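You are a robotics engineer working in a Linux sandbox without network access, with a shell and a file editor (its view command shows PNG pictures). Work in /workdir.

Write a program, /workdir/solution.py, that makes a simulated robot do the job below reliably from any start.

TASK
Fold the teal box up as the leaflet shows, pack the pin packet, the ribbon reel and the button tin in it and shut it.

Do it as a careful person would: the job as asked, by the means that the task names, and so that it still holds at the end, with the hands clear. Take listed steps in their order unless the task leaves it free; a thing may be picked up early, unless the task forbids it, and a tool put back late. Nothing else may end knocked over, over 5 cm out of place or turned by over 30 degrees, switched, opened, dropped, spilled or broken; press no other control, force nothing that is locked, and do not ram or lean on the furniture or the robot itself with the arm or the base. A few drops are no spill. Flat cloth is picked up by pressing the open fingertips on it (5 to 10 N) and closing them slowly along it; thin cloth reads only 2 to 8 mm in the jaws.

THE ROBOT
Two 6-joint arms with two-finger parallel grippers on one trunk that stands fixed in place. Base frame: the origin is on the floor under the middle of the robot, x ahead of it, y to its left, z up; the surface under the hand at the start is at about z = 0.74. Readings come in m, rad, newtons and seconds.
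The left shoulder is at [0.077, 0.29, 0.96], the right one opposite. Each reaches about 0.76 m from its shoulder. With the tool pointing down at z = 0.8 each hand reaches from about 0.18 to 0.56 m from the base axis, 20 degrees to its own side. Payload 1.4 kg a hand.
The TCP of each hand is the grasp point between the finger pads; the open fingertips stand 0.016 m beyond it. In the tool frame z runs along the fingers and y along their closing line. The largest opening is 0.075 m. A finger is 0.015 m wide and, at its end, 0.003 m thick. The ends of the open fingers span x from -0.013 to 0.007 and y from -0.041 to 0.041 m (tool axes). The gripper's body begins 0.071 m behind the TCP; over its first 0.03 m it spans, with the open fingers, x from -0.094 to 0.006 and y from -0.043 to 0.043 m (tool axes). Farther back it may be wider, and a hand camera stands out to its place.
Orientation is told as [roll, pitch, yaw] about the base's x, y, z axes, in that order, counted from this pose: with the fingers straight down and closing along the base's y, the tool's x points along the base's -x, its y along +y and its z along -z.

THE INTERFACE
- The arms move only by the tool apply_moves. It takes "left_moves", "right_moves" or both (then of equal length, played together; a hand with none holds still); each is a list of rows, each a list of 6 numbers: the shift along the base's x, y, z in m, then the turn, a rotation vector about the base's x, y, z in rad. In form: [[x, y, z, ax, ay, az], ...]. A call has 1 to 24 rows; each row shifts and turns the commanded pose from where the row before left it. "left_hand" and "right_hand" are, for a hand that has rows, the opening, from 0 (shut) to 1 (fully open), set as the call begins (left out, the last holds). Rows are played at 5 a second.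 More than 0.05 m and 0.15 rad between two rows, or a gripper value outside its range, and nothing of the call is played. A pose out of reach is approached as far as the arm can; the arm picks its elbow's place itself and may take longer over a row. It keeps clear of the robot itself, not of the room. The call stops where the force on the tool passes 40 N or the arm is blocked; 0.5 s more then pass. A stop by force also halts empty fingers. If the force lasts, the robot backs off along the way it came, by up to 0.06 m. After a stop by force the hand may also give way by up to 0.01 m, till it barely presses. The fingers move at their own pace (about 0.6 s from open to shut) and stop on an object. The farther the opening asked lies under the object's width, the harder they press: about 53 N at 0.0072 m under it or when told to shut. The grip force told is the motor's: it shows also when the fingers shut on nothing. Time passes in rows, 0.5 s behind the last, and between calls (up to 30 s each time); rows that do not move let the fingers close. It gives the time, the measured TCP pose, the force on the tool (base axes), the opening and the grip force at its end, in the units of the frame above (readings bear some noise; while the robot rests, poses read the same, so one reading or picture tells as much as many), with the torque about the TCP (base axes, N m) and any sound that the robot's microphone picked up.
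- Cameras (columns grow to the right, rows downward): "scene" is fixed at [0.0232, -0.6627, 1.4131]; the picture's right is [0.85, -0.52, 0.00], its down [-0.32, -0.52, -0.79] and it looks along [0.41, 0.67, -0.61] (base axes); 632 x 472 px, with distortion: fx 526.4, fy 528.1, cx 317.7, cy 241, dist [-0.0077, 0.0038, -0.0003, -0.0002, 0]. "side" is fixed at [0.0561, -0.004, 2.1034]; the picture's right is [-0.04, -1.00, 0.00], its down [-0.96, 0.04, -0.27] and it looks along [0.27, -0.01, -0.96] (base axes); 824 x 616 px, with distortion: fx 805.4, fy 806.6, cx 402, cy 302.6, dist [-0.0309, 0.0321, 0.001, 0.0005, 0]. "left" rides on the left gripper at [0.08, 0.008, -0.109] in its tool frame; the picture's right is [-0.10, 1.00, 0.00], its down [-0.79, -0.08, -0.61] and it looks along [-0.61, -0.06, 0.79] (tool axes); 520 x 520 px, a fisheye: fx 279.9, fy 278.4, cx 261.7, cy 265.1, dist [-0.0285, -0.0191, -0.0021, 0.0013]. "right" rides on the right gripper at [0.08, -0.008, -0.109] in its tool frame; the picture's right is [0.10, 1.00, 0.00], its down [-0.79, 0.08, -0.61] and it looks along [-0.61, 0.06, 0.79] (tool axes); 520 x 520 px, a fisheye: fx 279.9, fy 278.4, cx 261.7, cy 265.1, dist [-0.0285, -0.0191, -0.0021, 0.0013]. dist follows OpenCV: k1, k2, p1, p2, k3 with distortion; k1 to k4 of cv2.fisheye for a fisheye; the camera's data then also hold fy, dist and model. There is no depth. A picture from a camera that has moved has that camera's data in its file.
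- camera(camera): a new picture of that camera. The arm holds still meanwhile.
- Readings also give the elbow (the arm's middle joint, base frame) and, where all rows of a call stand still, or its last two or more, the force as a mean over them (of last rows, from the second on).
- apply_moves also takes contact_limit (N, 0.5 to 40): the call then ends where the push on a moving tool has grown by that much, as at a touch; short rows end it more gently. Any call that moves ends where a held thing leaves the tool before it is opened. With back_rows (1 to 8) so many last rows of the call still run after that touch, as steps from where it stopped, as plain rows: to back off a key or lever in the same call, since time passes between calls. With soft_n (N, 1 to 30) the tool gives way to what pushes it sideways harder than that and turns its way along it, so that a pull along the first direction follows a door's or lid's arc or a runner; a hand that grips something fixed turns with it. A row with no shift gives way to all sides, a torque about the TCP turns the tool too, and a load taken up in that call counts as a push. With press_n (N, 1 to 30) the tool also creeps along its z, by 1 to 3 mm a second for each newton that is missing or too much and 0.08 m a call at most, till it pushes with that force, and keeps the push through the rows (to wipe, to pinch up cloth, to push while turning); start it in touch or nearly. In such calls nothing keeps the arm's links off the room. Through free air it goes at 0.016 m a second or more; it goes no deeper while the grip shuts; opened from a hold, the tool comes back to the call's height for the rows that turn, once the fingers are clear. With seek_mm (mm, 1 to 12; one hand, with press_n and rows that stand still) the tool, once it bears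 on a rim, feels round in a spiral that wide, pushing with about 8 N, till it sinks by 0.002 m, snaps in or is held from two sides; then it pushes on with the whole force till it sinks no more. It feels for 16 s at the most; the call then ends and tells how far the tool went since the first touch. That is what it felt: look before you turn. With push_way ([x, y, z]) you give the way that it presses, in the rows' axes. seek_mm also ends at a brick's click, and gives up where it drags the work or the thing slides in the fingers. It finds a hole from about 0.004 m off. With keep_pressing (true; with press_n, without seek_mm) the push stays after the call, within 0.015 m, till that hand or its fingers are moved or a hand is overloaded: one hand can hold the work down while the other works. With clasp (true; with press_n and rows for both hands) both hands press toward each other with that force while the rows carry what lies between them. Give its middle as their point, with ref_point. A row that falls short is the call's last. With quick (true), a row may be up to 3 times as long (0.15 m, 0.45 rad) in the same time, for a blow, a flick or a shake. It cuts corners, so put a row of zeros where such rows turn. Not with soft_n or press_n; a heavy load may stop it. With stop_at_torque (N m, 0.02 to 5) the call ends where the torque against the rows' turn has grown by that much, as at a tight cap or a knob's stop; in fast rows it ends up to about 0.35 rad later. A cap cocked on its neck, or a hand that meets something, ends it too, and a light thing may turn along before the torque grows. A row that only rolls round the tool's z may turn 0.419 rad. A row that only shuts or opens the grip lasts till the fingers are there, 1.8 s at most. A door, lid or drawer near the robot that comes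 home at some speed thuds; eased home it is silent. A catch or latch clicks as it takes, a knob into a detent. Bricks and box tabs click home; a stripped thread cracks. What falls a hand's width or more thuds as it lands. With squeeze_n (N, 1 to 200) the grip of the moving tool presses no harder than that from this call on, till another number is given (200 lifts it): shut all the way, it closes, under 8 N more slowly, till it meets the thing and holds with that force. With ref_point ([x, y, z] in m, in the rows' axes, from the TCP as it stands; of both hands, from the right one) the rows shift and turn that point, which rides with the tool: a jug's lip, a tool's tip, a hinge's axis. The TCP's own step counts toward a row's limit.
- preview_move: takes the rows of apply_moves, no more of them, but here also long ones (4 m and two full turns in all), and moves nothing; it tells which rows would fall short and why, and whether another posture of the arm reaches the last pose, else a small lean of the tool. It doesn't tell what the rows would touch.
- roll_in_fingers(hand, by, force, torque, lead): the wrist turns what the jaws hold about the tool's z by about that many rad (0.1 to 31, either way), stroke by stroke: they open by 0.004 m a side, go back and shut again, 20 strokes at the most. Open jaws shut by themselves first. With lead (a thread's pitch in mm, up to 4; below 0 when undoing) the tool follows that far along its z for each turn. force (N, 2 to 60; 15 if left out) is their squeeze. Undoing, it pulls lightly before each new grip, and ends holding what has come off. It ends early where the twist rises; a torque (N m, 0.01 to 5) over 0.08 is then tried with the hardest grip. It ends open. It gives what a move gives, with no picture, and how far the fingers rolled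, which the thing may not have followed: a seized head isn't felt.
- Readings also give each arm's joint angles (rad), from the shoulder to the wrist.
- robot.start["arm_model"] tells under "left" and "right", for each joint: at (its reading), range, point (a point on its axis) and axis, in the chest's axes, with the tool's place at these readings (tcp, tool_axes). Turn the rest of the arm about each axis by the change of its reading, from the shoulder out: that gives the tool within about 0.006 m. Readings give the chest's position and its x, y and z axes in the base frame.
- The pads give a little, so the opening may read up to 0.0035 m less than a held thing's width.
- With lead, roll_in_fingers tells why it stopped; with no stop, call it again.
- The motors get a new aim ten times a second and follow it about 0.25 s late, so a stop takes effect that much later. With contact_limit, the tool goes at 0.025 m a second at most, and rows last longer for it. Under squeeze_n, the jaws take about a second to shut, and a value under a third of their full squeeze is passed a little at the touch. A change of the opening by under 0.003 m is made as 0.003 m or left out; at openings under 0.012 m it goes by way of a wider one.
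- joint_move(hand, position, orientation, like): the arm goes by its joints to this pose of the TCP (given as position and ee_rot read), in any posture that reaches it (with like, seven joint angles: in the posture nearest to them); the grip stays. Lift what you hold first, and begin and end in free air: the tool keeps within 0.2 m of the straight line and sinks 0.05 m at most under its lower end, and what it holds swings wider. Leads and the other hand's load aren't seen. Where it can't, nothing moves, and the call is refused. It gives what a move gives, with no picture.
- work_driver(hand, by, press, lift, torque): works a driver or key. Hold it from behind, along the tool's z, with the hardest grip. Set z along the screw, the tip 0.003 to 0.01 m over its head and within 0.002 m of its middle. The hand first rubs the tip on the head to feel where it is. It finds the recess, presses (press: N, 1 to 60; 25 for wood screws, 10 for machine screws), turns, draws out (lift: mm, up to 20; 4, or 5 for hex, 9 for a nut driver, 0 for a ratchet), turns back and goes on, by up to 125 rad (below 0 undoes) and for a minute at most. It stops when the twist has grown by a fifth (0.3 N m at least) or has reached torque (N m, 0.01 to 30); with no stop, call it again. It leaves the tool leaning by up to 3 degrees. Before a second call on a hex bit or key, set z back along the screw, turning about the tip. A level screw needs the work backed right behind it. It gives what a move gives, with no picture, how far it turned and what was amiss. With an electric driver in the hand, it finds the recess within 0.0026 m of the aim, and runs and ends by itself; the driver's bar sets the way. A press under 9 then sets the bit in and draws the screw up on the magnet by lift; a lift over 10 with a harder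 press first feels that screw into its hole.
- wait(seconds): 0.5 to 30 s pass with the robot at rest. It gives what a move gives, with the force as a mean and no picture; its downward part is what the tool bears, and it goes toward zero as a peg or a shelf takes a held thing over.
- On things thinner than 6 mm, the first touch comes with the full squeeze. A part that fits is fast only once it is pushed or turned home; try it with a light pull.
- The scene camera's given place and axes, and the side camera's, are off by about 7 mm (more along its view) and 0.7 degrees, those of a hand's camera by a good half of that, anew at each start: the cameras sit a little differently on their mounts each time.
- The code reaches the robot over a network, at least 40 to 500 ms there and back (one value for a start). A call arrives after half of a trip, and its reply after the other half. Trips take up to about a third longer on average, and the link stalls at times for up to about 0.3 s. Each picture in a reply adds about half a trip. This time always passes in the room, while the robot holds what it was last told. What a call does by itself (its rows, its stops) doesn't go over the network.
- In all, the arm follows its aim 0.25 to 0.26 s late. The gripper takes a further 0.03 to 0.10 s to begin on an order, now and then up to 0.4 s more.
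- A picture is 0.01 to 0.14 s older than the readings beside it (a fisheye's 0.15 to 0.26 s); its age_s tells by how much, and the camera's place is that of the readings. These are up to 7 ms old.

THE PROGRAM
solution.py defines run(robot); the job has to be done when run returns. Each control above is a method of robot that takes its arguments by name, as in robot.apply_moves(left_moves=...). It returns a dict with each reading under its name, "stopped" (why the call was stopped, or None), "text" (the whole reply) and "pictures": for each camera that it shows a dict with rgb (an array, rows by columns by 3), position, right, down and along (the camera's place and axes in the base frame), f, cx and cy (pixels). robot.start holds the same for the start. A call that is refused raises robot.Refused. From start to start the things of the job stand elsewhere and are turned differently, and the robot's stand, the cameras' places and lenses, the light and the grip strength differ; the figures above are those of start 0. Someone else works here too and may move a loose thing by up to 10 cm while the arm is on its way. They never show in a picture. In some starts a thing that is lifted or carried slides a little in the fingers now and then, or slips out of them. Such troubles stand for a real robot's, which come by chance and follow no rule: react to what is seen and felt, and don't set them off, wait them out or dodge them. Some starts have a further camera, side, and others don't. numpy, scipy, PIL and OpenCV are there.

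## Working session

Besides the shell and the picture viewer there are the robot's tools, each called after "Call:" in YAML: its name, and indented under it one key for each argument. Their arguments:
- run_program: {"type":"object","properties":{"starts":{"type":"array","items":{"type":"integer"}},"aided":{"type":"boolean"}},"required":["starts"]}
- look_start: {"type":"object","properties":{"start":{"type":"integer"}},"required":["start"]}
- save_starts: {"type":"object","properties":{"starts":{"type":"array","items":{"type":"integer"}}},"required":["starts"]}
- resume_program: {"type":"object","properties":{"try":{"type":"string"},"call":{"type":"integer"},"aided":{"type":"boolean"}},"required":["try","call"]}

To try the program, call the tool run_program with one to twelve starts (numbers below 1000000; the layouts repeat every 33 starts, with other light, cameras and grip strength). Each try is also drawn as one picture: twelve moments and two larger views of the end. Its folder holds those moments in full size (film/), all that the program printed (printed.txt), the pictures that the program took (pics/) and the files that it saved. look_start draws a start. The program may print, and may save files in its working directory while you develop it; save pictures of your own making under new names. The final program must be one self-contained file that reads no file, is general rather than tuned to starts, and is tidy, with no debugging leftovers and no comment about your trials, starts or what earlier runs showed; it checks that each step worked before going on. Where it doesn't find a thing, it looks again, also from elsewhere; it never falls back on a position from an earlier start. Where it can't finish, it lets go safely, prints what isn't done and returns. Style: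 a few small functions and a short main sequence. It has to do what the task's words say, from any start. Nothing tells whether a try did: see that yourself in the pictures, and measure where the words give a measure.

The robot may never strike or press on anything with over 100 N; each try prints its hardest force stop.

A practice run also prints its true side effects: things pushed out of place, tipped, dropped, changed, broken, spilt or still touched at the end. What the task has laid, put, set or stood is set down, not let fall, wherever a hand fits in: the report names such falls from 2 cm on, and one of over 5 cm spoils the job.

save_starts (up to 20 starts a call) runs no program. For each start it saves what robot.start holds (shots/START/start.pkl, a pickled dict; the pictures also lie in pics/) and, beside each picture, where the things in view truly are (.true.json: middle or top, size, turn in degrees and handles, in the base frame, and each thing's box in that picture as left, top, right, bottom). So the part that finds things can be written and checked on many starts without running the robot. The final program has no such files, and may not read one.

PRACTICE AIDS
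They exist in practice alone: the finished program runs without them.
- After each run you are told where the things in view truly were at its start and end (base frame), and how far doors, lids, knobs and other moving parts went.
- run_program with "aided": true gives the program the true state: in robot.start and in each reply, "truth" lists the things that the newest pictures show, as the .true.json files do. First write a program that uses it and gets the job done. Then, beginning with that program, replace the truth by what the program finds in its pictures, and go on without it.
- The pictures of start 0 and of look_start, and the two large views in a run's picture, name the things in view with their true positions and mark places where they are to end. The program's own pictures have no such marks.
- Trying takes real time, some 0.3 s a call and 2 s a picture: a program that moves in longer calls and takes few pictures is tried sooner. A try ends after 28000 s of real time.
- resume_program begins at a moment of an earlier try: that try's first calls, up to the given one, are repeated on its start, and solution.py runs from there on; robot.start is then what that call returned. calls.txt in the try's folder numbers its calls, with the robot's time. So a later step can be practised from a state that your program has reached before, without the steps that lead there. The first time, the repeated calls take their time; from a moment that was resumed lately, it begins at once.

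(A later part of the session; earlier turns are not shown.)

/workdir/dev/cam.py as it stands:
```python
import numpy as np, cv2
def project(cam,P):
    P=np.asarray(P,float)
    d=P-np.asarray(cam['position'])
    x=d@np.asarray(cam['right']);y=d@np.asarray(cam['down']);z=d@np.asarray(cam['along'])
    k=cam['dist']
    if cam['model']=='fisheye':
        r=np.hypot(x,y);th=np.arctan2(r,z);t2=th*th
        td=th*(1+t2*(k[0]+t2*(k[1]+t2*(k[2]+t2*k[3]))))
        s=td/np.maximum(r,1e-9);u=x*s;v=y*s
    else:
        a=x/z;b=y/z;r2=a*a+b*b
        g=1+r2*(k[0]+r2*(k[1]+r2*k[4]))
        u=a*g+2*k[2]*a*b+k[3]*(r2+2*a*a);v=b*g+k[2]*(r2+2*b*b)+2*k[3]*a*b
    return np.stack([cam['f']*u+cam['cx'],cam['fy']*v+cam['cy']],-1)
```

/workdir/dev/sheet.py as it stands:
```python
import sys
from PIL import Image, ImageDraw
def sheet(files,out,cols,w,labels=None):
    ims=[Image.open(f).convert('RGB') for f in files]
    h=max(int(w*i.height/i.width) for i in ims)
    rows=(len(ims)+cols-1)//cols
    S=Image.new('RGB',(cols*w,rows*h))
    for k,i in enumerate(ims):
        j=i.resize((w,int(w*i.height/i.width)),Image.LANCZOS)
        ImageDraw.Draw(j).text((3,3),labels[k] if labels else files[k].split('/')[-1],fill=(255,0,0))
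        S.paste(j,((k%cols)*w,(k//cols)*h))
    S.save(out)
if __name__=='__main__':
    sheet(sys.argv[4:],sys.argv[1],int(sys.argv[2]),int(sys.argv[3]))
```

View /workdir/view/a.png

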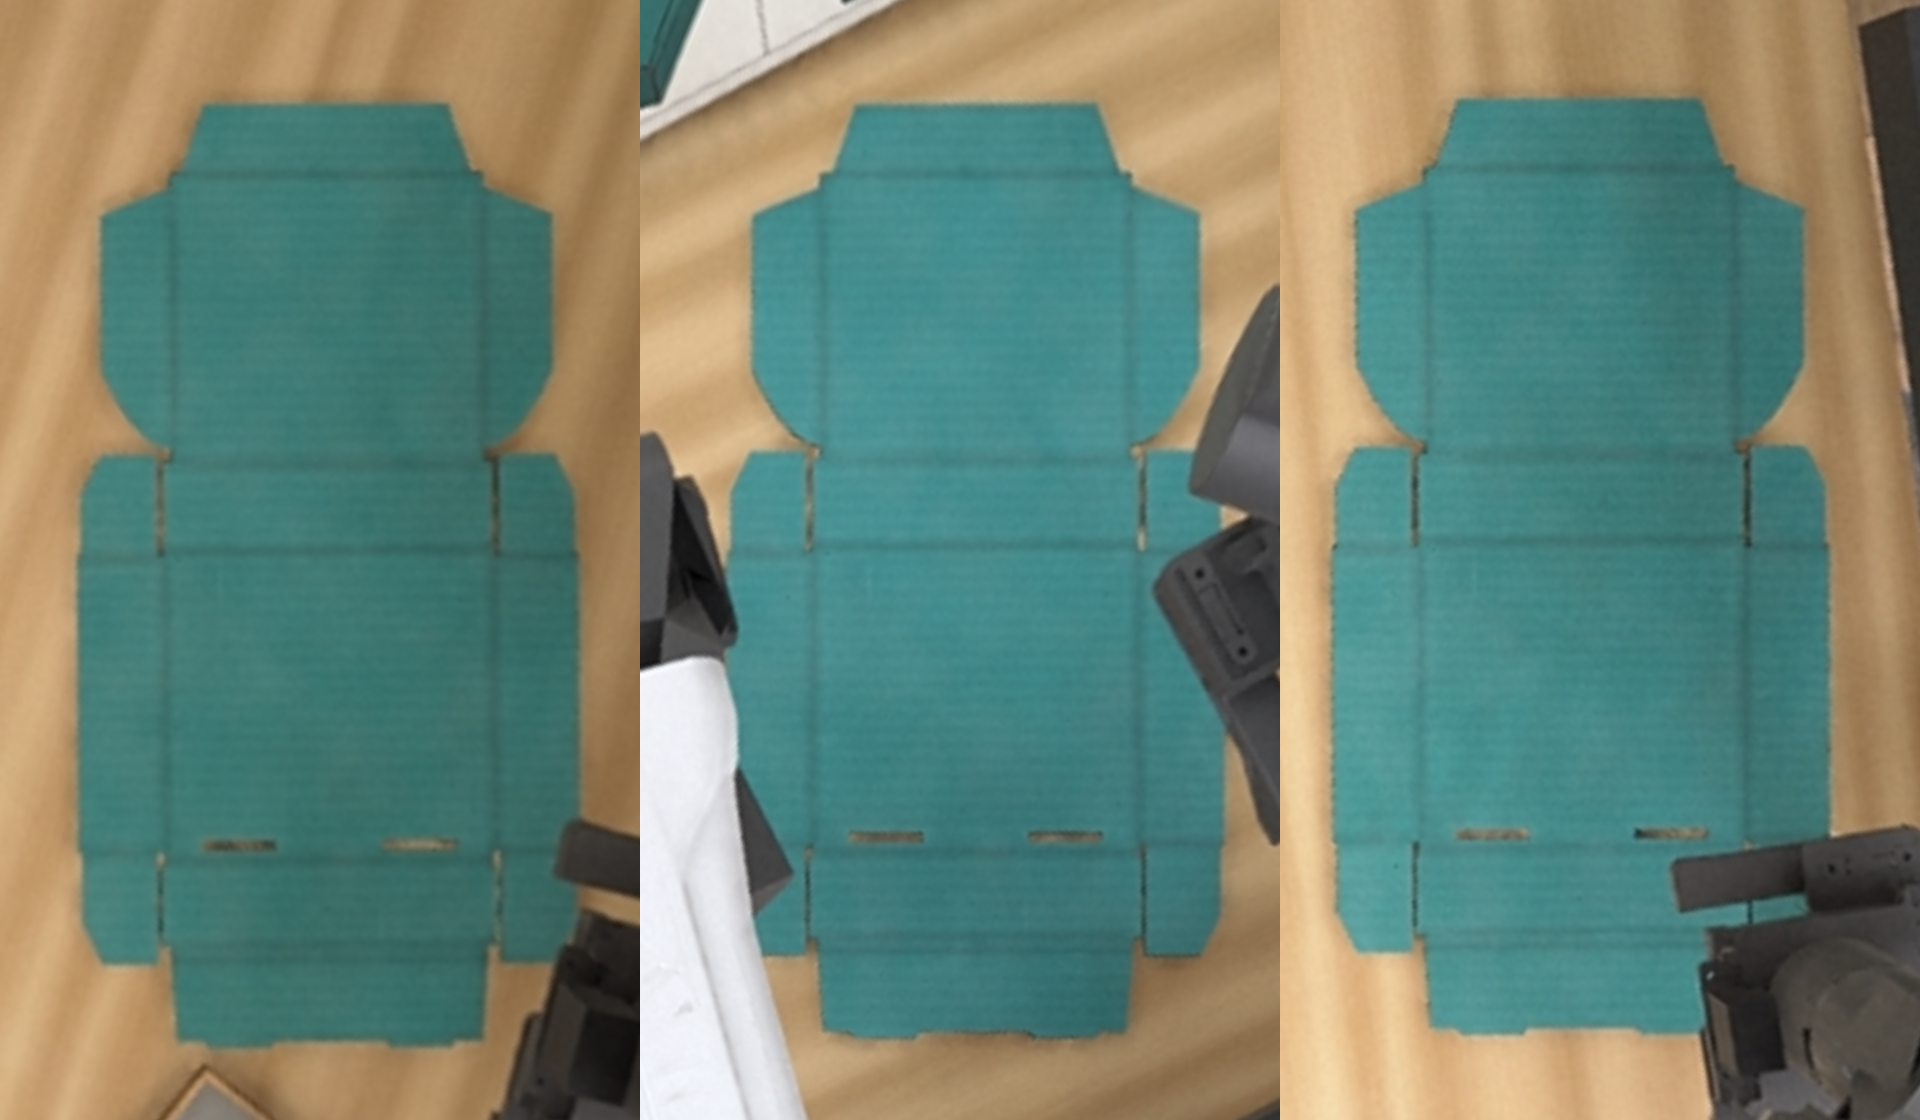

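```bash
cd /workdir; which gcc g++ clang cc; python3 -c "import mujoco" ; python3 --version; cat > dev/avg2.py <<'E'
import pickle,numpy as np,cv2,sys
sys.path.insert(0,'dev')
from cam import project
POSE=pickle.load(open('dev/pose.pkl','rb'))
res=0.0005
xs=np.arange(-0.16,0.16+1e-9,res);ys=np.arange(0.35,-0.21,-res)
X,Y=np.meshgrid(xs,ys)
ims=[]
for s in [1,30,19,7,5,10,18,16,2,4,25,22,32,20,6,28]:
    d=pickle.load(open(f'shots/{s}/start.pkl','rb'))
    cam=d['pictures']['side'];cx,cy,yaw=POSE[s]
    P=np.stack([cx+np.cos(yaw)*X-np.sin(yaw)*Y,cy+np.sin(yaw)*X+np.cos(yaw)*Y,0*X+0.742],-1)
    uv=project(cam,P).astype(np.float32)
    w=cv2.remap(cam['rgb'],uv[...,0],uv[...,1],cv2.INTER_CUBIC).astype(np.float32)
    ims.append(w)
def tf(w): return cv2.GaussianBlur(np.clip((w[...,1]+w[...,2]-2*w[...,0])/(w.sum(-1)+10),-0.1,0.25),(0,0),2)
ref=tf(ims[0]);out=[];Hs=[]
for w in ims:
    H=np.eye(3,dtype=np.float32)
    sat=(w.max(-1)-w.min(-1))/(w.max(-1)+1)
    mask=cv2.erode((cv2.GaussianBlur(sat,(0,0),6)>0.2).astype(np.uint8),np.ones((9,9)))
    mask=(cv2.morphologyEx(mask,cv2.MORPH_CLOSE,np.ones((35,35))))
    t=tf(w)
    try:
        cc,H=cv2.findTransformECC(cv2.GaussianBlur(ref,(0,0),8),cv2.GaussianBlur(t,(0,0),8),H,cv2.MOTION_HOMOGRAPHY,(3,50,1e-5),mask,1)
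        cc,H=cv2.findTransformECC(ref,t,H,cv2.MOTION_HOMOGRAPHY,(3,50,1e-5),mask,1)
    except Exception as e: print('fail');continue
    print(round(cc,3),end=' ')
    if cc>0.97:
        out.append(cv2.warpPerspective(w,H,w.shape[1::-1],flags=cv2.INTER_CUBIC|cv2.WARP_INVERSE_MAP));Hs.append(H)
Hm=np.mean(Hs,0)
A=np.median(out,0).astype(np.float32)
A=cv2.warpPerspective(A,Hm,A.shape[1::-1],flags=cv2.INTER_CUBIC)
np.save('dev/blank.npy',A)
# symmetric centre
t=A[...,0]-A[...,2]
lo,hi=np.median(t[500:600,250:390]),np.median(t[300:600,20:50]);mid=(lo+hi)/2
def cross(v,co):
    i=np.nonzero((v[:-1]-mid)*(v[1:]-mid)<0)[0]
    return np.round([1000*(co[k]+(co[k+1]-co[k])*(mid-v[k])/(v[k+1]-v[k])) for k in i],1)
print()
for y in [296,290,280,270,265,262,260,256,250,245,240,200,170,165,160,155,150,145,140,135,130,127,125,123,120,115,110,105,100,80,70,0,-65,-69,-80,-100,-105,-110,-115,-120,-125,-130,-150,-164,-168]:
    print(y,cross(t[int(round((350-y)*2))],xs))
for x in [0,20,45,70,76,90,100,110,120]:
    print('x',x,cross(t[:,320+2*x],ys),cross(t[:,320-2*x],ys))
B=cv2.resize(np.clip(A,0,255).astype(np.uint8)[60:1080,50:590,::-1],None,fx=1.4,fy=1.4)
cv2.imwrite('view/a.png',B)
E
python3 dev/avg2.py
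python3 -c "
import cv2,numpy as np
a=cv2.imread('shots/3/pics/000_scene.png')[0:300,330:580]; b=cv2.imread('shots/6/pics/000_scene.png')[20:320,382:632]; c=cv2.imread('shots/5/pics/000_scene.png')[20:320,360:610];d=cv2.imread('shots/2/pics/000_scene.png')[0:300,170:420]
im=np.hstack([a,b,c,d]).astype(float); im=(255*(im/255)**0.6).astype(np.uint8)
cv2.imwrite('view/b.png',cv2.resize(im,None,fx=2,fy=2,interpolation=cv2.INTER_CUBIC))
"
```

```text
Python 3.13.15
1.0 0.988 0.998 0.993 0.997 0.997 0.983 0.985 0.996 0.982 0.996 0.999 0.975 0.998 0.995 0.999 
296 [-61.   61.9 157.4]
290 [-63.2  64.1 157.4]
280 [-66.5  67.5 157.3]
270 [-69.9  70.9 157.3]
265 [-73.3  74.6 157.3]
262 [-77.1  78.1 157.3]
260 [-77.7  78.7 157.3]
256 [-81.3  81.9 157.3]
250 [-96.4  97.6 157.3]
245 [-109.   109.3  157.3]
240 [-111.7  112.4  157.2]
200 [-111.9  112.5  156.9]
170 [-111.8  112.7  156.9]
165 [-111.   112.1  156.9]
160 [-108.7  109.7  156.8]
155 [-106.2  107.3  156.8]
150 [-103.4  104.5  156.8]
145 [-100.2  101.2  156.8]
140 [-96.7  97.6 156.8]
135 [-92.   93.2 156.8]
130 [-159.4  -86.    87.1  156.8]
127 [-159.3  -79.5   80.2  156.8]
125 [-159.3 -108.5 -106.9 -104.6 -102.1 -101.5  -86.   -78.2   79.3   88.
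  106.9  107.2  110.   110.1  111.   156.8]
123 [-159.3 -112.7  -83.9  -78.6   79.8   85.1  114.   156.8]
120 [-159.3 -114.6  -82.8  -82.    82.6   83.8  115.8  156.7]
115 [-159.2 -117.1  118.4  156.5]
110 [-159.1 -119.6  120.7  156.5]
105 [-159.  -121.8  122.8  156.4]
100 [-159.  -122.3  123.3  156.4]
80 [-158.9 -122.3  123.3  156.4]
70 [-158.9 -124.2  125.   155.9]
0 [-158.9 -123.9  125.3  156.2]
-65 [-124.1  124.7  155.8]
-69 [-123.8  -60.   -27.3   30.1   50.2   52.2   55.7   56.6   61.1  124.5
  154.   154.4  155.1]
-80 [-122.2  123.1  154.   154.1  155.5]
-100 [-122.3  123.2  155.7]
-105 [-159.  -159.  -122.1  123.5  155.8]
-110 [-159.4 -158.9 -121.1  122.   155.6]
-115 [-158.9 -118.7  119.7  155.4]
-120 [-158.8 -116.2   81.2   83.4  116.   123.8  124.   131.9  132.   155.6]
-125 [-158.8 -113.5  -84.5  -78.1   79.4   85.4  113.6  155.2]
-130 [-158.8  -78.1   79.3  133.9  138.2  152.9]
-150 [-158.5  -76.5   77.7  127.8  137.3  154.5  154.5  155. ]
-164 [-158.5  -75.3   76.2  155.4]
-168 [-160.  -158.5  -61.8  -27.5   29.4   29.8   30.1   61.   155.4]
x 0 [ 299.  -166.4 -205.9] [ 299.  -166.4 -205.9]
x 20 [ 299.  -166.2 -205.9] [ 299.  -166.4 -206. ]
x 45 [ 298.7  -68.5  -70.2 -168.9 -205.9] [ 299.3  -68.1  -70.5 -169.7 -206. ]
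x 70 [ 272.7 -165.7 -205.3] [ 269.7 -166.8 -206.3]
x 76 [ 263.8 -164.3 -205.5] [ 263.7 -157.2 -206.3]
x 90 [ 350.   253.   132.2  125.2 -127.4 -200.7 -201.5 -203.5 -203.5 -204.8] [ 349.9  252.6  133.   125.4 -128.3 -206.3]
x 100 [ 349.9  249.1  143.2  125.2 -127.3 -205.4] [ 349.8  248.6  144.7  125.1 -128.4 -206.3]
x 110 [ 349.9  244.6  160.7  125.  -127.4 -197.5 -197.6 -205.3] [ 349.8  244.2  162.5  124.8 -128.2 -206.3]
x 120 [ 349.9  111.4 -114.6 -197.2 -202.9 -203. ] [ 349.8  108.9 -112.4 -206.3]which: no gcc in (/usr/local/sbin:/usr/local/bin:/usr/sbin:/usr/bin:/sbin:/bin)
which: no g++ in (/usr/local/sbin:/usr/local/bin:/usr/sbin:/usr/bin:/sbin:/bin)
which: no clang in (/usr/local/sbin:/usr/local/bin:/usr/sbin:/usr/bin:/sbin:/bin)
which: no cc in (/usr/local/sbin:/usr/local/bin:/usr/sbin:/usr/bin:/sbin:/bin)
```

View /workdir/view/b.png

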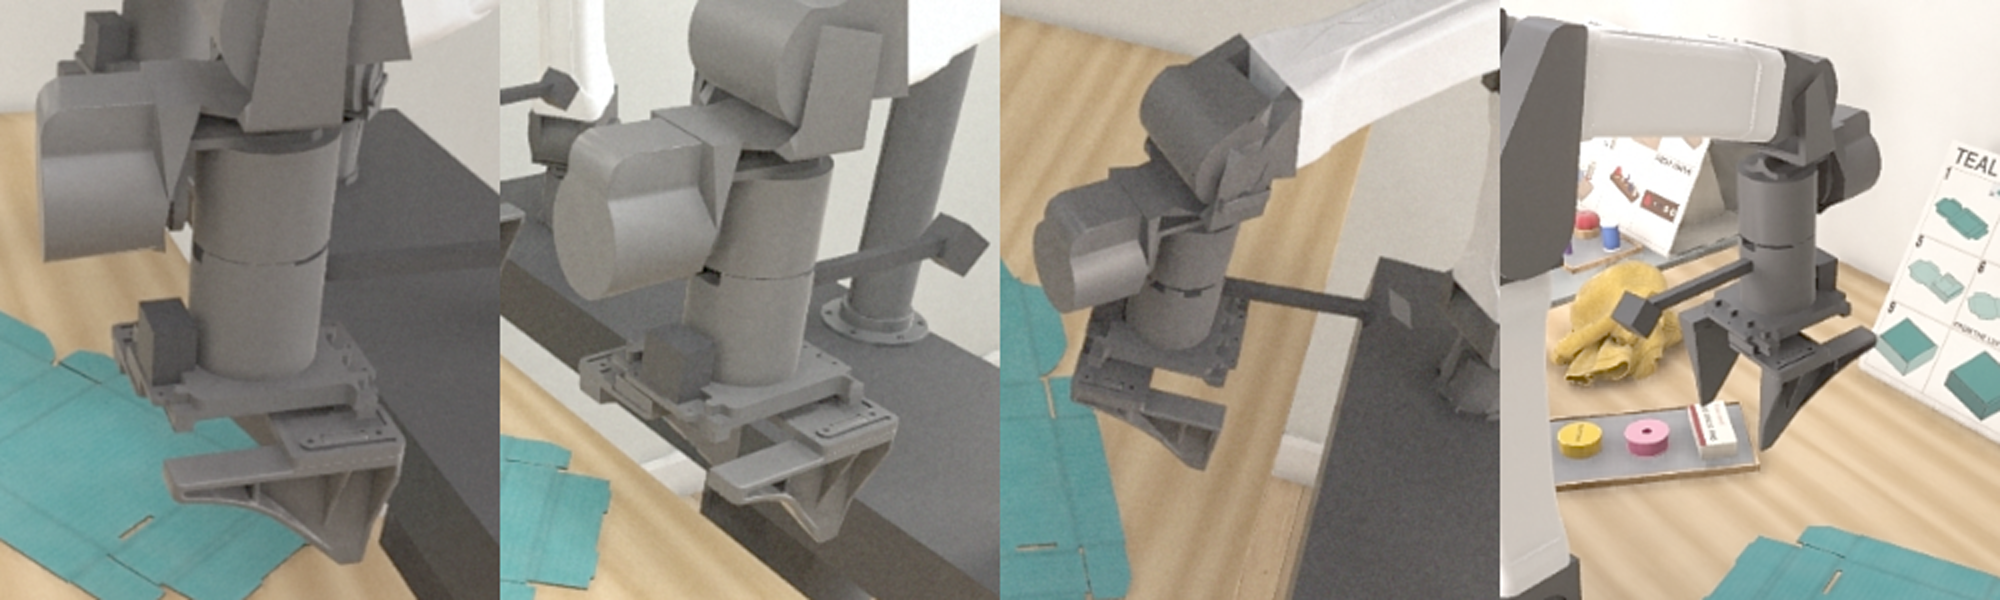

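```bash
cd /workdir; cat > dev/kin.py <<'E'
import numpy as np,pickle
from scipy.spatial.transform import Rotation as Rot
def rv(v): return Rot.from_rotvec(v).as_matrix()
class Kin:
    def __init__(s,m,chest):
        i=[0,1,3,4,5,6]
        s.at=np.array(m['at'])[i];s.rng=np.array(m['range'])[i]
        s.pt=np.array(m['point'])[i]+chest;s.ax=np.array(m['axis'])[i];s.ax/=np.linalg.norm(s.ax,axis=1)[:,None]
        s.tcp=np.array(m['tcp'])+chest;s.R=Rot.from_matrix(np.array(m['tool_axes']).T).as_matrix()
    def fk(s,q):
        R=np.eye(3);t=np.zeros(3);P=[];A=[]
        for k in range(6):
            P.append(R@s.pt[k]+t);A.append(R@s.ax[k])
            Q=rv(s.ax[k]*(q[k]-s.at[k]))
            t=t+R@(s.pt[k]-Q@s.pt[k]);R=R@Q
        return R@s.tcp+t,R@s.R,np.array(P),np.array(A)
    def jac(s,q):
        p,R,P,A=s.fk(q)
        return np.vstack([np.cross(A,p-P).T,A.T])
    def ik(s,p,R,q=None,n=60):
        q=s.at.copy() if q is None else q.copy()
        for _ in range(n):
            pp,RR,P,A=s.fk(q)
            e=np.r_[p-pp,0.2*Rot.from_matrix(R@RR.T).as_rotvec()]
            if np.linalg.norm(e)<1e-4: break
            J=np.vstack([np.cross(A,pp-P).T,0.2*A.T])
            d=J.T@np.linalg.solve(J@J.T+1e-4*np.eye(6),e)
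            q=np.clip(q+d/max(1,np.abs(d).max()/0.4),s.rng[:,0],s.rng[:,1])
        return q,np.linalg.norm(e)
DOWN=np.diag([-1.,1,-1])
if __name__=='__main__':
    d=pickle.load(open('shots/0/start.pkl','rb'))
    K=Kin(d['arm_model']['right'],np.array(d['chest position']))
    print(K.fk(np.array([0,0,1.57,1.57,1.5708,0]))[2].round(4),K.fk(np.array([0,0,1.57,1.57,1.5708,0]))[0])
    for tilt in [-30,-15,0,15,30,45,60,75]:
        ok=[]
        for r in np.arange(0.1,0.8,0.01):
            q,e=K.ik(np.array([0.06+r,-0.3,0.76]),rv([0,-np.radians(tilt),0])@DOWN)
            if e<1e-3: ok.append(r)
        print(tilt,min(ok),max(ok))
E
python3 dev/kin.py
```

```text
[[ 0.0601 -0.3002  0.9191]
 [ 0.0801 -0.3002  0.96  ]
 [ 0.0801 -0.3002  1.224 ]
 [ 0.3251 -0.3002  1.2842]
 [ 0.3647 -0.3002  1.2103]
 [ 0.3253 -0.3002  1.1749]] [ 0.28140177 -0.30023365  1.04379236]
-30 0.1 0.34999999999999987
-15 0.1 0.4199999999999998
0 0.1 0.48999999999999977
15 0.12 0.5499999999999998
30 0.18999999999999995 0.6099999999999998
45 0.24999999999999992 0.6699999999999997
60 0.3199999999999999 0.7199999999999996
75 0.45999999999999985 0.7399999999999997
```

```bash
cd /workdir; cat > solution.py <<'E'
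import numpy as np, pickle, os, time
from scipy.spatial.transform import Rotation as Rot
DOWN=np.diag([-1.,1,-1])
def rv(v): return Rot.from_rotvec(v).as_matrix()
def run(robot):
    print(os.getcwd(), os.listdir('.'), os.path.exists('/workdir/dev'))
    log=[]
    st=robot.start
    cmd={h:(np.array(st[h+'_position']),Rot.from_euler('xyz',st[h+'_ee_rot']).as_matrix()@DOWN) for h in ('left','right')}
    def go(h,p,R,**k):
        p0,R0=cmd[h];d=np.array(p)-p0;w=Rot.from_matrix(R@R0.T).as_rotvec()
        n=int(max(np.linalg.norm(d)/0.025,np.linalg.norm(w)/0.1))+1
        t=time.time()
        r=robot.apply_moves(**{h+'_moves':[list(np.r_[d,w]/n)]*n+[[0]*6]*2},**k)
        cmd[h]=(np.array(p),R)
        Rm=Rot.from_euler('xyz',r[h+'_ee_rot']).as_matrix()@DOWN
        print(n,round(time.time()-t,1),r['t'],np.round(1000*(np.array(r[h+'_position'])-p),1),np.degrees(Rot.from_matrix(Rm@R.T).as_rotvec()).round(1),r[h+'_wrist_force'],r['stopped'],list(r.get('pictures',{})))
        return r
    def pic(c,tag=''):
        t=time.time();r=robot.camera(camera=c);log.append((c,r));print('pic',c,round(time.time()-t,1),list(r.keys()) if len(log)==1 else '')
    r=go('left',[0.25,0.3,1.0],DOWN)
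    print(r['text'])
    go('right',[0.25,-0.3,1.0],DOWN)
    pic('side');pic('scene')
    for p,w in [([0.42,-0.03,0.9],[0,0,0]),([0.42,-0.03,0.82],[0,0,0]),([0.40,-0.05,0.78],[0,0,0]),([0.35,-0.1,0.78],[0,0,0]),([0.40,-0.05,0.78],[0,0,0]),([0.40,-0.05,0.78],[0,0,0.8]),([0.40,-0.05,0.78],[0,0,1.5]),([0.40,-0.05,0.78],[0,0,-0.8]),([0.40,-0.05,0.78],[0.6,0,0]),([0.40,-0.05,0.78],[0,-0.6,0])]:
        go('right',p,rv(w)@DOWN);pic('right')
    go('right',[0.42,-0.03,0.82],DOWN,right_hand=0);pic('right');pic('side')
    pickle.dump(log,open('log.pkl','wb'))
E
```

```text
(no output)
```

Call:
run_program:
  starts: [24]
  aided: true

```text
start 24: the program crashed; ended at 21 s after 19 calls; force stops 0; side effects: none; picture: runs/003_start24/film.png
truly, at the start (base frame, m): teal box middle [0.421, -0.031, 0.741], turned -115.0 degrees; pin packet middle [0.479, 0.328, 0.756], turned 10.0 degrees; teal box inside top [0.423, -0.032, 0.743], turned -115.0 degrees; ribbon reel middle [0.494, 0.254, 0.756], turned -173.0 degrees; button tin middle [0.495, 0.178, 0.756], turned -1.0 degrees; teal box inner wall middle [0.287, 0.03, 0.741], turned to 0.0 degrees (shut 90.0, open 0.0); teal box right front ear middle [0.287, -0.083, 0.741], turned to -0.0 degrees (shut 90.0, open 0.0); teal box wall top middle [0.309, 0.02, 0.741], turned to -0.0 degrees (shut 90.0, open 0.0); teal box front wall middle [0.332, 0.01, 0.741], turned to -0.0 degrees (shut 90.0, open 0.0); teal box right side middle [0.378, -0.125, 0.741], turned to 0.0 degrees (shut 90.0, open 0.0); teal box left front ear middle [0.373, 0.104, 0.741], turned to -0.0 degrees (shut 90.0, open 0.0); teal box left side middle [0.464, 0.062, 0.741], turned to 0.0 degrees (shut 90.0, open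 0.0); goods tray middle [0.489, 0.254, 0.745], turned 7.0 degrees; teal box right back ear middle [0.467, -0.166, 0.741], turned to 0.0 degrees (shut 90.0, open 0.0); teal box back wall middle [0.51, -0.072, 0.741], turned to -0.0 degrees (shut 90.0, open 0.0); teal box left back ear middle [0.553, 0.021, 0.741], turned to 0.0 degrees (shut 90.0, open 0.0)
truly, at the end (base frame, m): teal box middle [0.421, -0.031, 0.741], turned -115.0 degrees; pin packet middle [0.479, 0.328, 0.756], turned 10.0 degrees; teal box inside top [0.423, -0.032, 0.743], turned -115.0 degrees; ribbon reel middle [0.494, 0.254, 0.756], turned -173.0 degrees; button tin middle [0.495, 0.178, 0.756], turned -1.0 degrees; teal box right side middle [0.378, -0.125, 0.741], turned to 0.0 degrees (shut 90.0, open 0.0); teal box front wall middle [0.332, 0.01, 0.741], turned to -0.0 degrees (shut 90.0, open 0.0); teal box back wall middle [0.51, -0.072, 0.741], turned to -0.0 degrees (shut 90.0, open 0.0); teal box right front ear middle [0.287, -0.083, 0.741], turned to -0.0 degrees (shut 90.0, open 0.0); teal box wall top middle [0.309, 0.02, 0.741], turned to -0.0 degrees (shut 90.0, open 0.0); teal box right back ear middle [0.467, -0.166, 0.741], turned to 0.0 degrees (shut 90.0, open 0.0); teal box left side middle [0.464, 0.062, 0.741], turned to 0.0 degrees (shut 90.0, open 0.0); teal box inner wall middle [0.287, 0.03, 0.741], turned to 0.0 degrees (shut 90.0, open 0.0); teal box left front ear middle [0.373, 0.104, 0.741], turned to -0.0 degrees (shut 90.0, open 0.0); teal box left back ear middle [0.553, 0.021, 0.741], turned to 0.0 degrees (shut 90.0, open 0.0); teal box lid middle [0.595, -0.111, 0.741], turned to 0.0 degrees (shut 90.0, open 0.0)
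truly, parts that move: teal box inner wall turns from 90 (shut) to 0 (open) degrees: 0 at the start, 0 to 0 on the way, 0 at the end; teal box right front ear turns from 90 (shut) to 0 (open) degrees: -0 at the start, -0 to -0 on the way, -0 at the end; teal box wall top turns from 90 (shut) to 0 (open) degrees: -0 at the start, -0 to -0 on the way, -0 at the end; teal box front wall turns from 90 (shut) to 0 (open) degrees: -0 at the start, -0 to -0 on the way, -0 at the end; teal box right side turns from 90 (shut) to 0 (open) degrees: 0 at the start, 0 to 0 on the way, 0 at the end; teal box left front ear turns from 90 (shut) to 0 (open) degrees: -0 at the start, -0 to -0 on the way, -0 at the end; teal box left side turns from 90 (shut) to 0 (open) degrees: 0 at the start, 0 to 0 on the way, 0 at the end; teal box right back ear turns from 90 (shut) to 0 (open) degrees: 0 at the start, 0 to 0 on the way, 0 at the end
/workdir/runs/003_start24 ['.link', 'solution.py', 'printed.txt', 'pics'] True
5 1.4 2.0 [ 1.2 -0.1  0.6] [0.6 0.4 0.2] [1.3, -0.1, 1.0] None []
t: 2.0
left_position: [0.2512, 0.2999, 1.0006]
left_ee_rot: [0.01, 0.007, 0.004]
left_wrist_force: [1.3, -0.1, 1.0]
left_mean force: [0.82, -0.07, 0.78]
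left_torque: [0.04, 0.02, -0.02]
left_finger_gap: 0.075
left_grasp_force: 0.0
left_joint angles: [0.007, -0.131, 0.0, 1.868, 1.414, 1.581, 0.012]
left_elbow: [0.046, 0.2998, 1.2219]
right_position: [0.271, -0.0239, 0.9521]
right_ee_rot: [0.002, -0.005, 0.019]
right_wrist_force: [0.2, -0.6, 0.8]
right_mean force: [-0.18, -0.16, -0.17]
right_torque: [0.01, -0.01, -0.02]
right_finger_gap: 0.075
right_grasp_force: 0.1
right_joint angles: [0.827, 0.401, 0.0, 1.45, 1.285, 1.574, 0.808]
right_elbow: [0.1431, -0.209, 1.2031]
left joints allow a turn about the tool's z of: [2.269, -2.269]
chest position: [-0.0001, -0.0001, 0.9601]
chest axes: [[1.0, 0.0, 0.0], [0.0, 1.0, 0.0], [0.0, 0.0, 1.0]]
12 2.6 5.3 [ 4.4 -0.4 -0.3] [-0.8 -0.1 -0.3] [1.1, 0.6, -0.3] None []
pic side 2.2 ['stopped', 'text', 'taken', 'truth', 'pictures']
pic scene 1.1 
14 2.9 9.3 [ 0.7 -1.1  8.6] [ 0.5 -0.9  0.4] [-2.1, -1.7, -0.3] None []
pic right 1.4 
4 1.6 11.1 [ 0.9  0.4 13.7] [ 0.7 -1.2  0.4] [0.4, -1.3, 0.9] None []
pic right 1.6 
2 1.1 12.6 [ -9.3  -2.4 -10.6] [-1.   1.4  0.1] [1.2, 0.9, 0.1] None []
pic right 1.2 
3 1.6 14.2 [-7.8  2.  -7.9] [-1.   1.4 -0.4] [0.9, 1.2, -0.3] None []
pic right 1.2 
3 1.4 15.8 [ 1.8 -3.2  5.1] [ 0.5 -1.   0.3] [-1.4, -2.2, 1.1] None []
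pic right 1.3 
8 2.1 18.5 [ 3.2 -1.1  6.2] [ 0.7 -1.1 -1.4] [-0.3, -0.8, -0.9] None []
pic right 1.5 
7 1.8 20.9 [-3.  -5.4 -7.9] [-1.3  1.3 -1.4] [1.0, 1.2, -0.7] None []
pic right 1.5 
Traceback (most recent call last):
  File "solution.py", line 26, in run
    go('right',p,rv(w)@DOWN);pic('right')
    ~~^^^^^^^^^^^^^^^^^^^^^^
  File "solution.py", line 14, in go
    r=robot.apply_moves(**{h+'_moves':[list(np.r_[d,w]/n)]*n+[[0]*6]*2},**k)
Refused: the rows must be a list of 1 to 24 entries
```

```bash
cd /workdir; ls runs/003_start24 runs/003_start24/pics runs/003_start24/film; cat runs/003_start24/calls.txt | cut -c1-200; python3 dev/sheet.py view/a.png 4 480 runs/003_start24/pics/*right.png
```

```text
runs/003_start24:
calls.txt
film
film.png
pics
printed.txt
solution.py

runs/003_start24/film:
00_0s.png
01_0s.png
02_5s.png
03_5s.png
04_5s.png
05_5s.png
06_11s.png
07_11s.png
08_18s.png
09_18s.png
10_21s.png
11_21s.png

runs/003_start24/pics:
000_left.json
000_left.png
000_right.json
000_right.png
000_scene.json
000_scene.png
000_side.json
000_side.png
004_side.json
004_side.png
005_scene.json
005_scene.png
007_right.json
007_right.png
010_right.json
010_right.png
012_right.json
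012_right.png
014_right.json
014_right.png
016_right.json
016_right.png
019_right.json
019_right.png
021_right.json
021_right.png
1 2.0 s apply_moves
2 5.3 s apply_moves
3 5.4 s camera
4 5.5 s camera
5 9.3 s apply_moves
6 9.3 s camera
7 11.1 s apply_moves
8 11.2 s camera
9 12.6 s apply_moves
10 12.6 s camera
11 14.2 s apply_moves
12 14.2 s camera
13 15.8 s apply_moves
14 15.9 s camera
15 18.5 s apply_moves
16 18.5 s camera
17 20.9 s apply_moves
18 21.0 s camera
```

View /workdir/view/a.png

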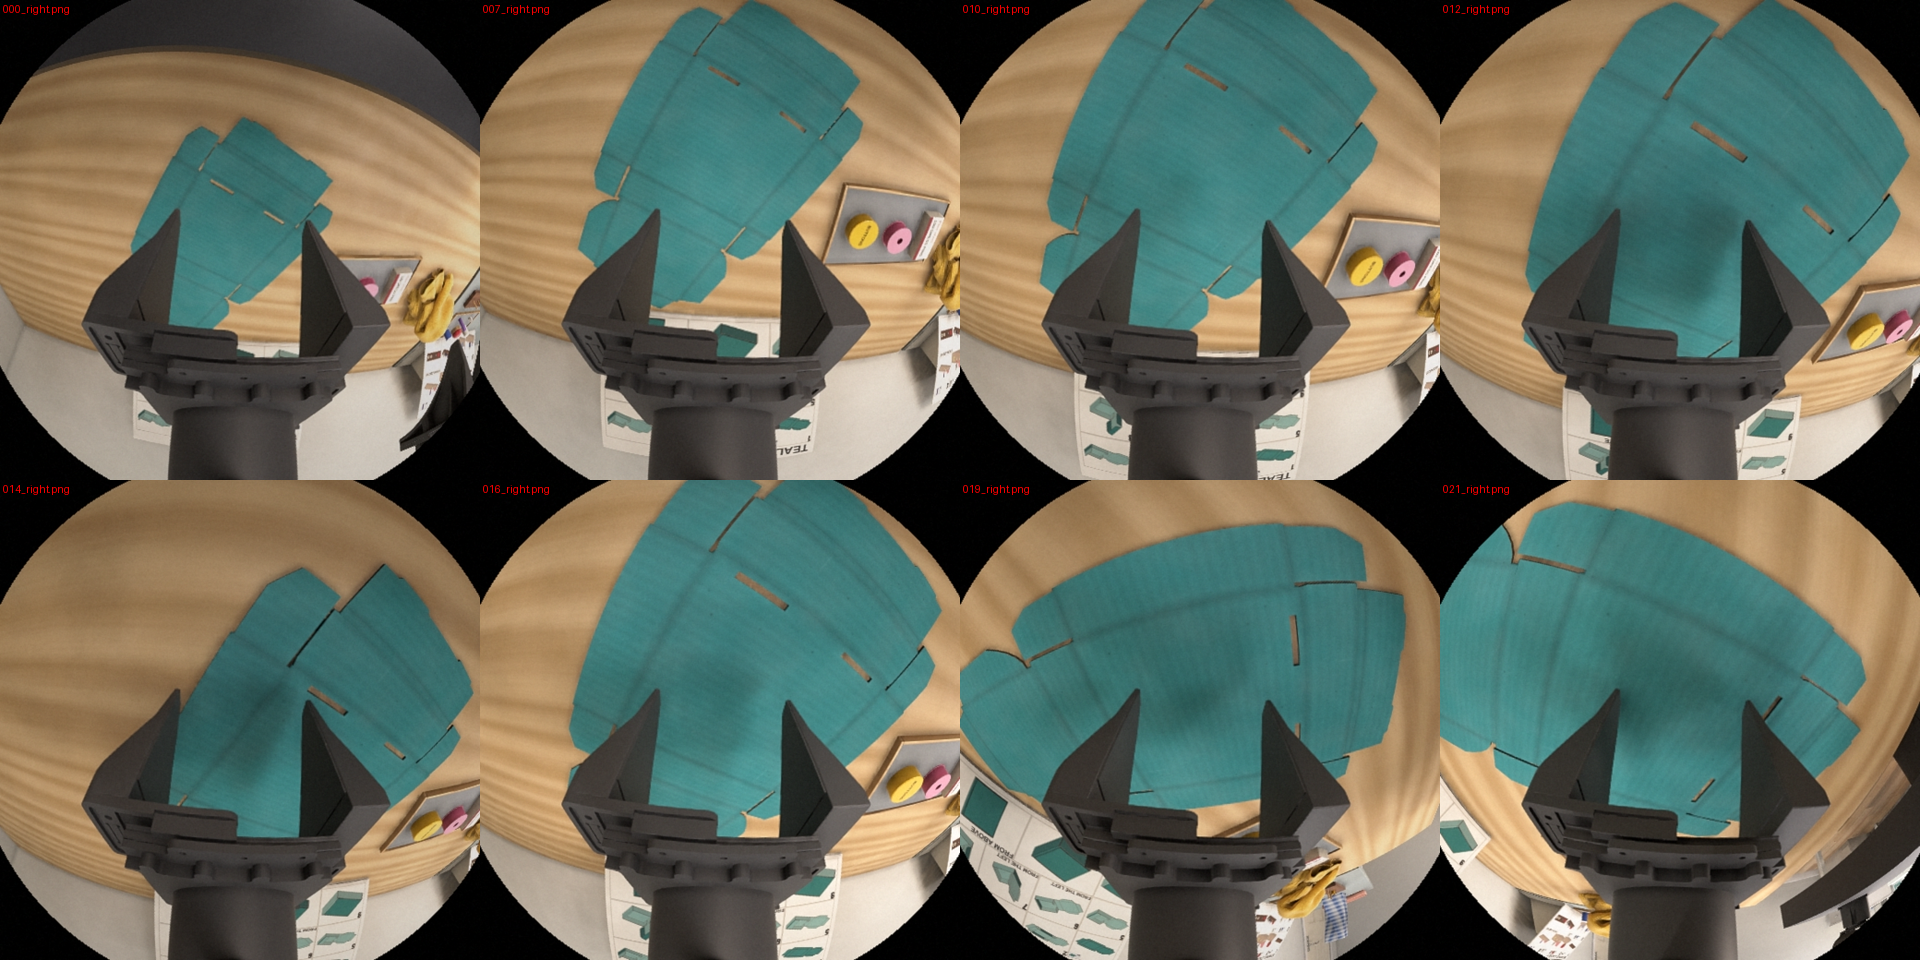

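```bash
cd /workdir; cat > dev/flatfit.py <<'E'
import numpy as np,cv2,json,sys,pickle
sys.path.insert(0,'/workdir/dev')
from cam import project
from kin import *
from scipy.optimize import least_squares
from scipy.ndimage import map_coordinates
half=[(0,-166.3),(27,-166.3),(28.5,-169),(61,-169),(62.5,-166.3),(75.5,-166.3),(79,-126.4),None,(85,-127.3),(112,-127.3),(122.6,-107),(122.6,-74),(124.6,-73),(124.6,73),(122.6,74),(122.6,104),(112.5,124.5),(85,124.5),None,(79,126.5),(86.5,130),(97,140),(104,150),(112,166.5),(112,244),(78,257.5),None,(72,265),(60.5,298.5),(0,298.5)]
def samples(step=4):
    P=[];N=[]
    for sx in (1,-1):
        for a,b in zip(half,half[1:]):
            if a is None or b is None: continue
            a=np.array(a);b=np.array(b);L=np.linalg.norm(b-a)
            if L<6: continue
            n=int(L/step);t=(b-a)/L
            for u in (np.arange(n)+.5)/n:
                p=a+t*(1.5+u*(L-3));P.append([sx*p[0],p[1],2.7]);N.append([sx*t[1],-t[0],0])
    return np.array(P)/1000,np.array(N)
def load(f):
    c=json.load(open(f.replace('.png','.json')));c['rgb']=cv2.imread(f)[...,::-1];return c
def teal(rgb):
    w=cv2.GaussianBlur(rgb.astype(np.float32),(0,0),0.6)
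    return (w[...,1]+w[...,2]-2*w[...,0])/(w.sum(-1)+30)
def moved(cam,x):
    c=dict(cam);R=rv(x[3:6]);c['position']=np.array(cam['position'])+x[:3]
    for k in ('right','down','along'): c[k]=R@np.array(cam[k])
    return c
def fit(cam,pose,x=None):
    P,N=samples();Rz=rv([0,0,pose[2]]);P=P@Rz.T+[pose[0],pose[1],0.74];N=N@Rz.T
    w=cv2.GaussianBlur(cam['rgb'].astype(np.float32),(0,0),0.5)
    T=teal(cam['rgb']);D=(w[...,2]*0.5+w[...,1]*0.5-w[...,0]);V=w[...,0]
    x=np.zeros(6) if x is None else x
    for rng in [25,15,8,4,3,3]:
        c=moved(cam,x)
        Q=P.copy();Q[((np.array(c['position'])-P)*N).sum(1)>0,2]=0.74
        uv=project(c,Q);t=project(c,Q+0.001*np.cross([0,0,1],N))-uv;n=np.c_[t[:,1],-t[:,0]];n/=np.linalg.norm(n,axis=1)[:,None]
        n*=np.sign(((project(c,Q+0.001*N)-uv)*n).sum(1))[:,None]
        s=np.arange(-rng-3,rng+3.01,0.5)
        G=uv[:,None]+n[:,None]*s[None,:,None]
        pt=map_coordinates(T,[G[...,1],G[...,0]],order=1,cval=0.0);pv=map_coordinates(V,[G[...,1],G[...,0]],order=1)
        k=6
        sc=np.minimum(pt[:,:-2*k]-0.12,-0.08-pt[:,2*k:]);g=pv[:,k+1:-k+1]-pv[:,k-1:-k-1]
        g=np.where(sc>0,g,-1);j=g.argmax(1);ok=(g.max(1)>3)&(j>0)&(j<g.shape[1]-1)
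        i=np.nonzero(ok)[0];j=j[i]
        gg=pv[:,k+1:-k+1]-pv[:,k-1:-k-1]
        a,b,cc=gg[i,j-1],gg[i,j],gg[i,j+1];off=np.clip(0.5*(a-cc)/np.minimum(a-2*b+cc,-1e-3),-1,1)
        tg=uv[i]+n[i]*(s[k+j]+0.5*off)[:,None]
        f=lambda x:np.r_[((project(moved(cam,x),Q[i])-tg)*n[i]).sum(1),x[:3]/0.05,x[3:]/0.3]
        r=least_squares(f,x,loss='soft_l1',f_scale=0.4);x=r.x
    res=r.fun[:-6];cov=np.linalg.inv(r.jac.T@r.jac)
    return x,len(i),np.median(np.abs(res)),cov
CAM={'right':np.array([0.08,-0.008,-0.109]),'left':np.array([0.08,0.008,-0.109])}
if __name__=='__main__':
    import glob
    POSE=pickle.load(open('/workdir/dev/pose.pkl','rb'))
    s=int(sys.argv[2]);ims=[]
    for f in sorted(glob.glob(sys.argv[1]+'/pics/*_right.png')):
        cam=load(f);x,n,e,cov=fit(cam,POSE[s])
        A=np.array([cam['right'],cam['down'],cam['along']]).T
        At=np.array([[0.10,1,0],[-0.79,0.08,-0.61],[-0.61,0.06,0.79]]).T
        Rt=A@np.linalg.inv(At);tip=Rt@(np.array([0,0,0.016])-CAM['right'])
        print(f[-13:],n,round(e,2),'cam',(x[:3]*1000).round(1),'rot',np.degrees(x[3:]).round(2),'tip',(1000*(x[:3]+rv(x[3:])@tip-tip)).round(1))
        res=0.0004;X,Y=np.meshgrid(np.arange(-0.14,0.14,res),np.arange(0.31,-0.18,-res));cx,cy,yaw=POSE[s]
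        uv=project(moved(cam,x),np.stack([cx+np.cos(yaw)*X-np.sin(yaw)*Y,cy+np.sin(yaw)*X+np.cos(yaw)*Y,0*X+0.7427],-1)).astype(np.float32)
        im=cv2.remap(cam['rgb'],uv[...,0],uv[...,1],cv2.INTER_CUBIC)[...,::-1].copy()
        for p in half:
            if p:
                for sx in (1,-1): cv2.circle(im,(int(round((sx*p[0]+140)/0.4)),int(round((310-p[1])/0.4))),1,(0,0,255),-1)
        ims.append(im)
    cv2.imwrite('/workdir/view/a.png',np.hstack([ims[3],ims[6],ims[7]]))
E
python3 dev/flatfit.py runs/003_start24 24
```

```text
000_right.png 210 0.13 cam [-1.1 -6.9  4. ] rot [-0.25  0.41  2.66] tip [-2.6 -3.7  3.4]
007_right.png 289 0.14 cam [ -0.1 -10.3   1.8] rot [0.37 0.13 2.43] tip [-0.9 -6.1  1.7]
010_right.png 220 0.15 cam [ -0.6 -10.9   3.8] rot [0.16 0.29 2.4 ] tip [-1.7 -7.2  3.4]
012_right.png 164 0.16 cam [-1.3 -9.8  3.2] rot [0.21 0.66 2.6 ] tip [-3.2 -5.9  2.4]
014_right.png 124 0.17 cam [-1.3 -8.7  5. ] rot [0.05 0.46 2.64] tip [-2.6 -5.1  4.3]
016_right.png 176 0.17 cam [  0.3 -11.3   2.7] rot [ 0.48 -0.1   2.4 ] tip [ 0.  -6.9  2.9]
019_right.png 230 0.24 cam [  4.1 -10.9   1.6] rot [0.63 0.09 2.01] tip [ 1.7 -7.7  2.2]
021_right.png 164 0.21 cam [ 6.5 -8.5 -0.2] rot [0.66 0.66 1.9 ] tip [ 2.5 -7.2  0.8]
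```

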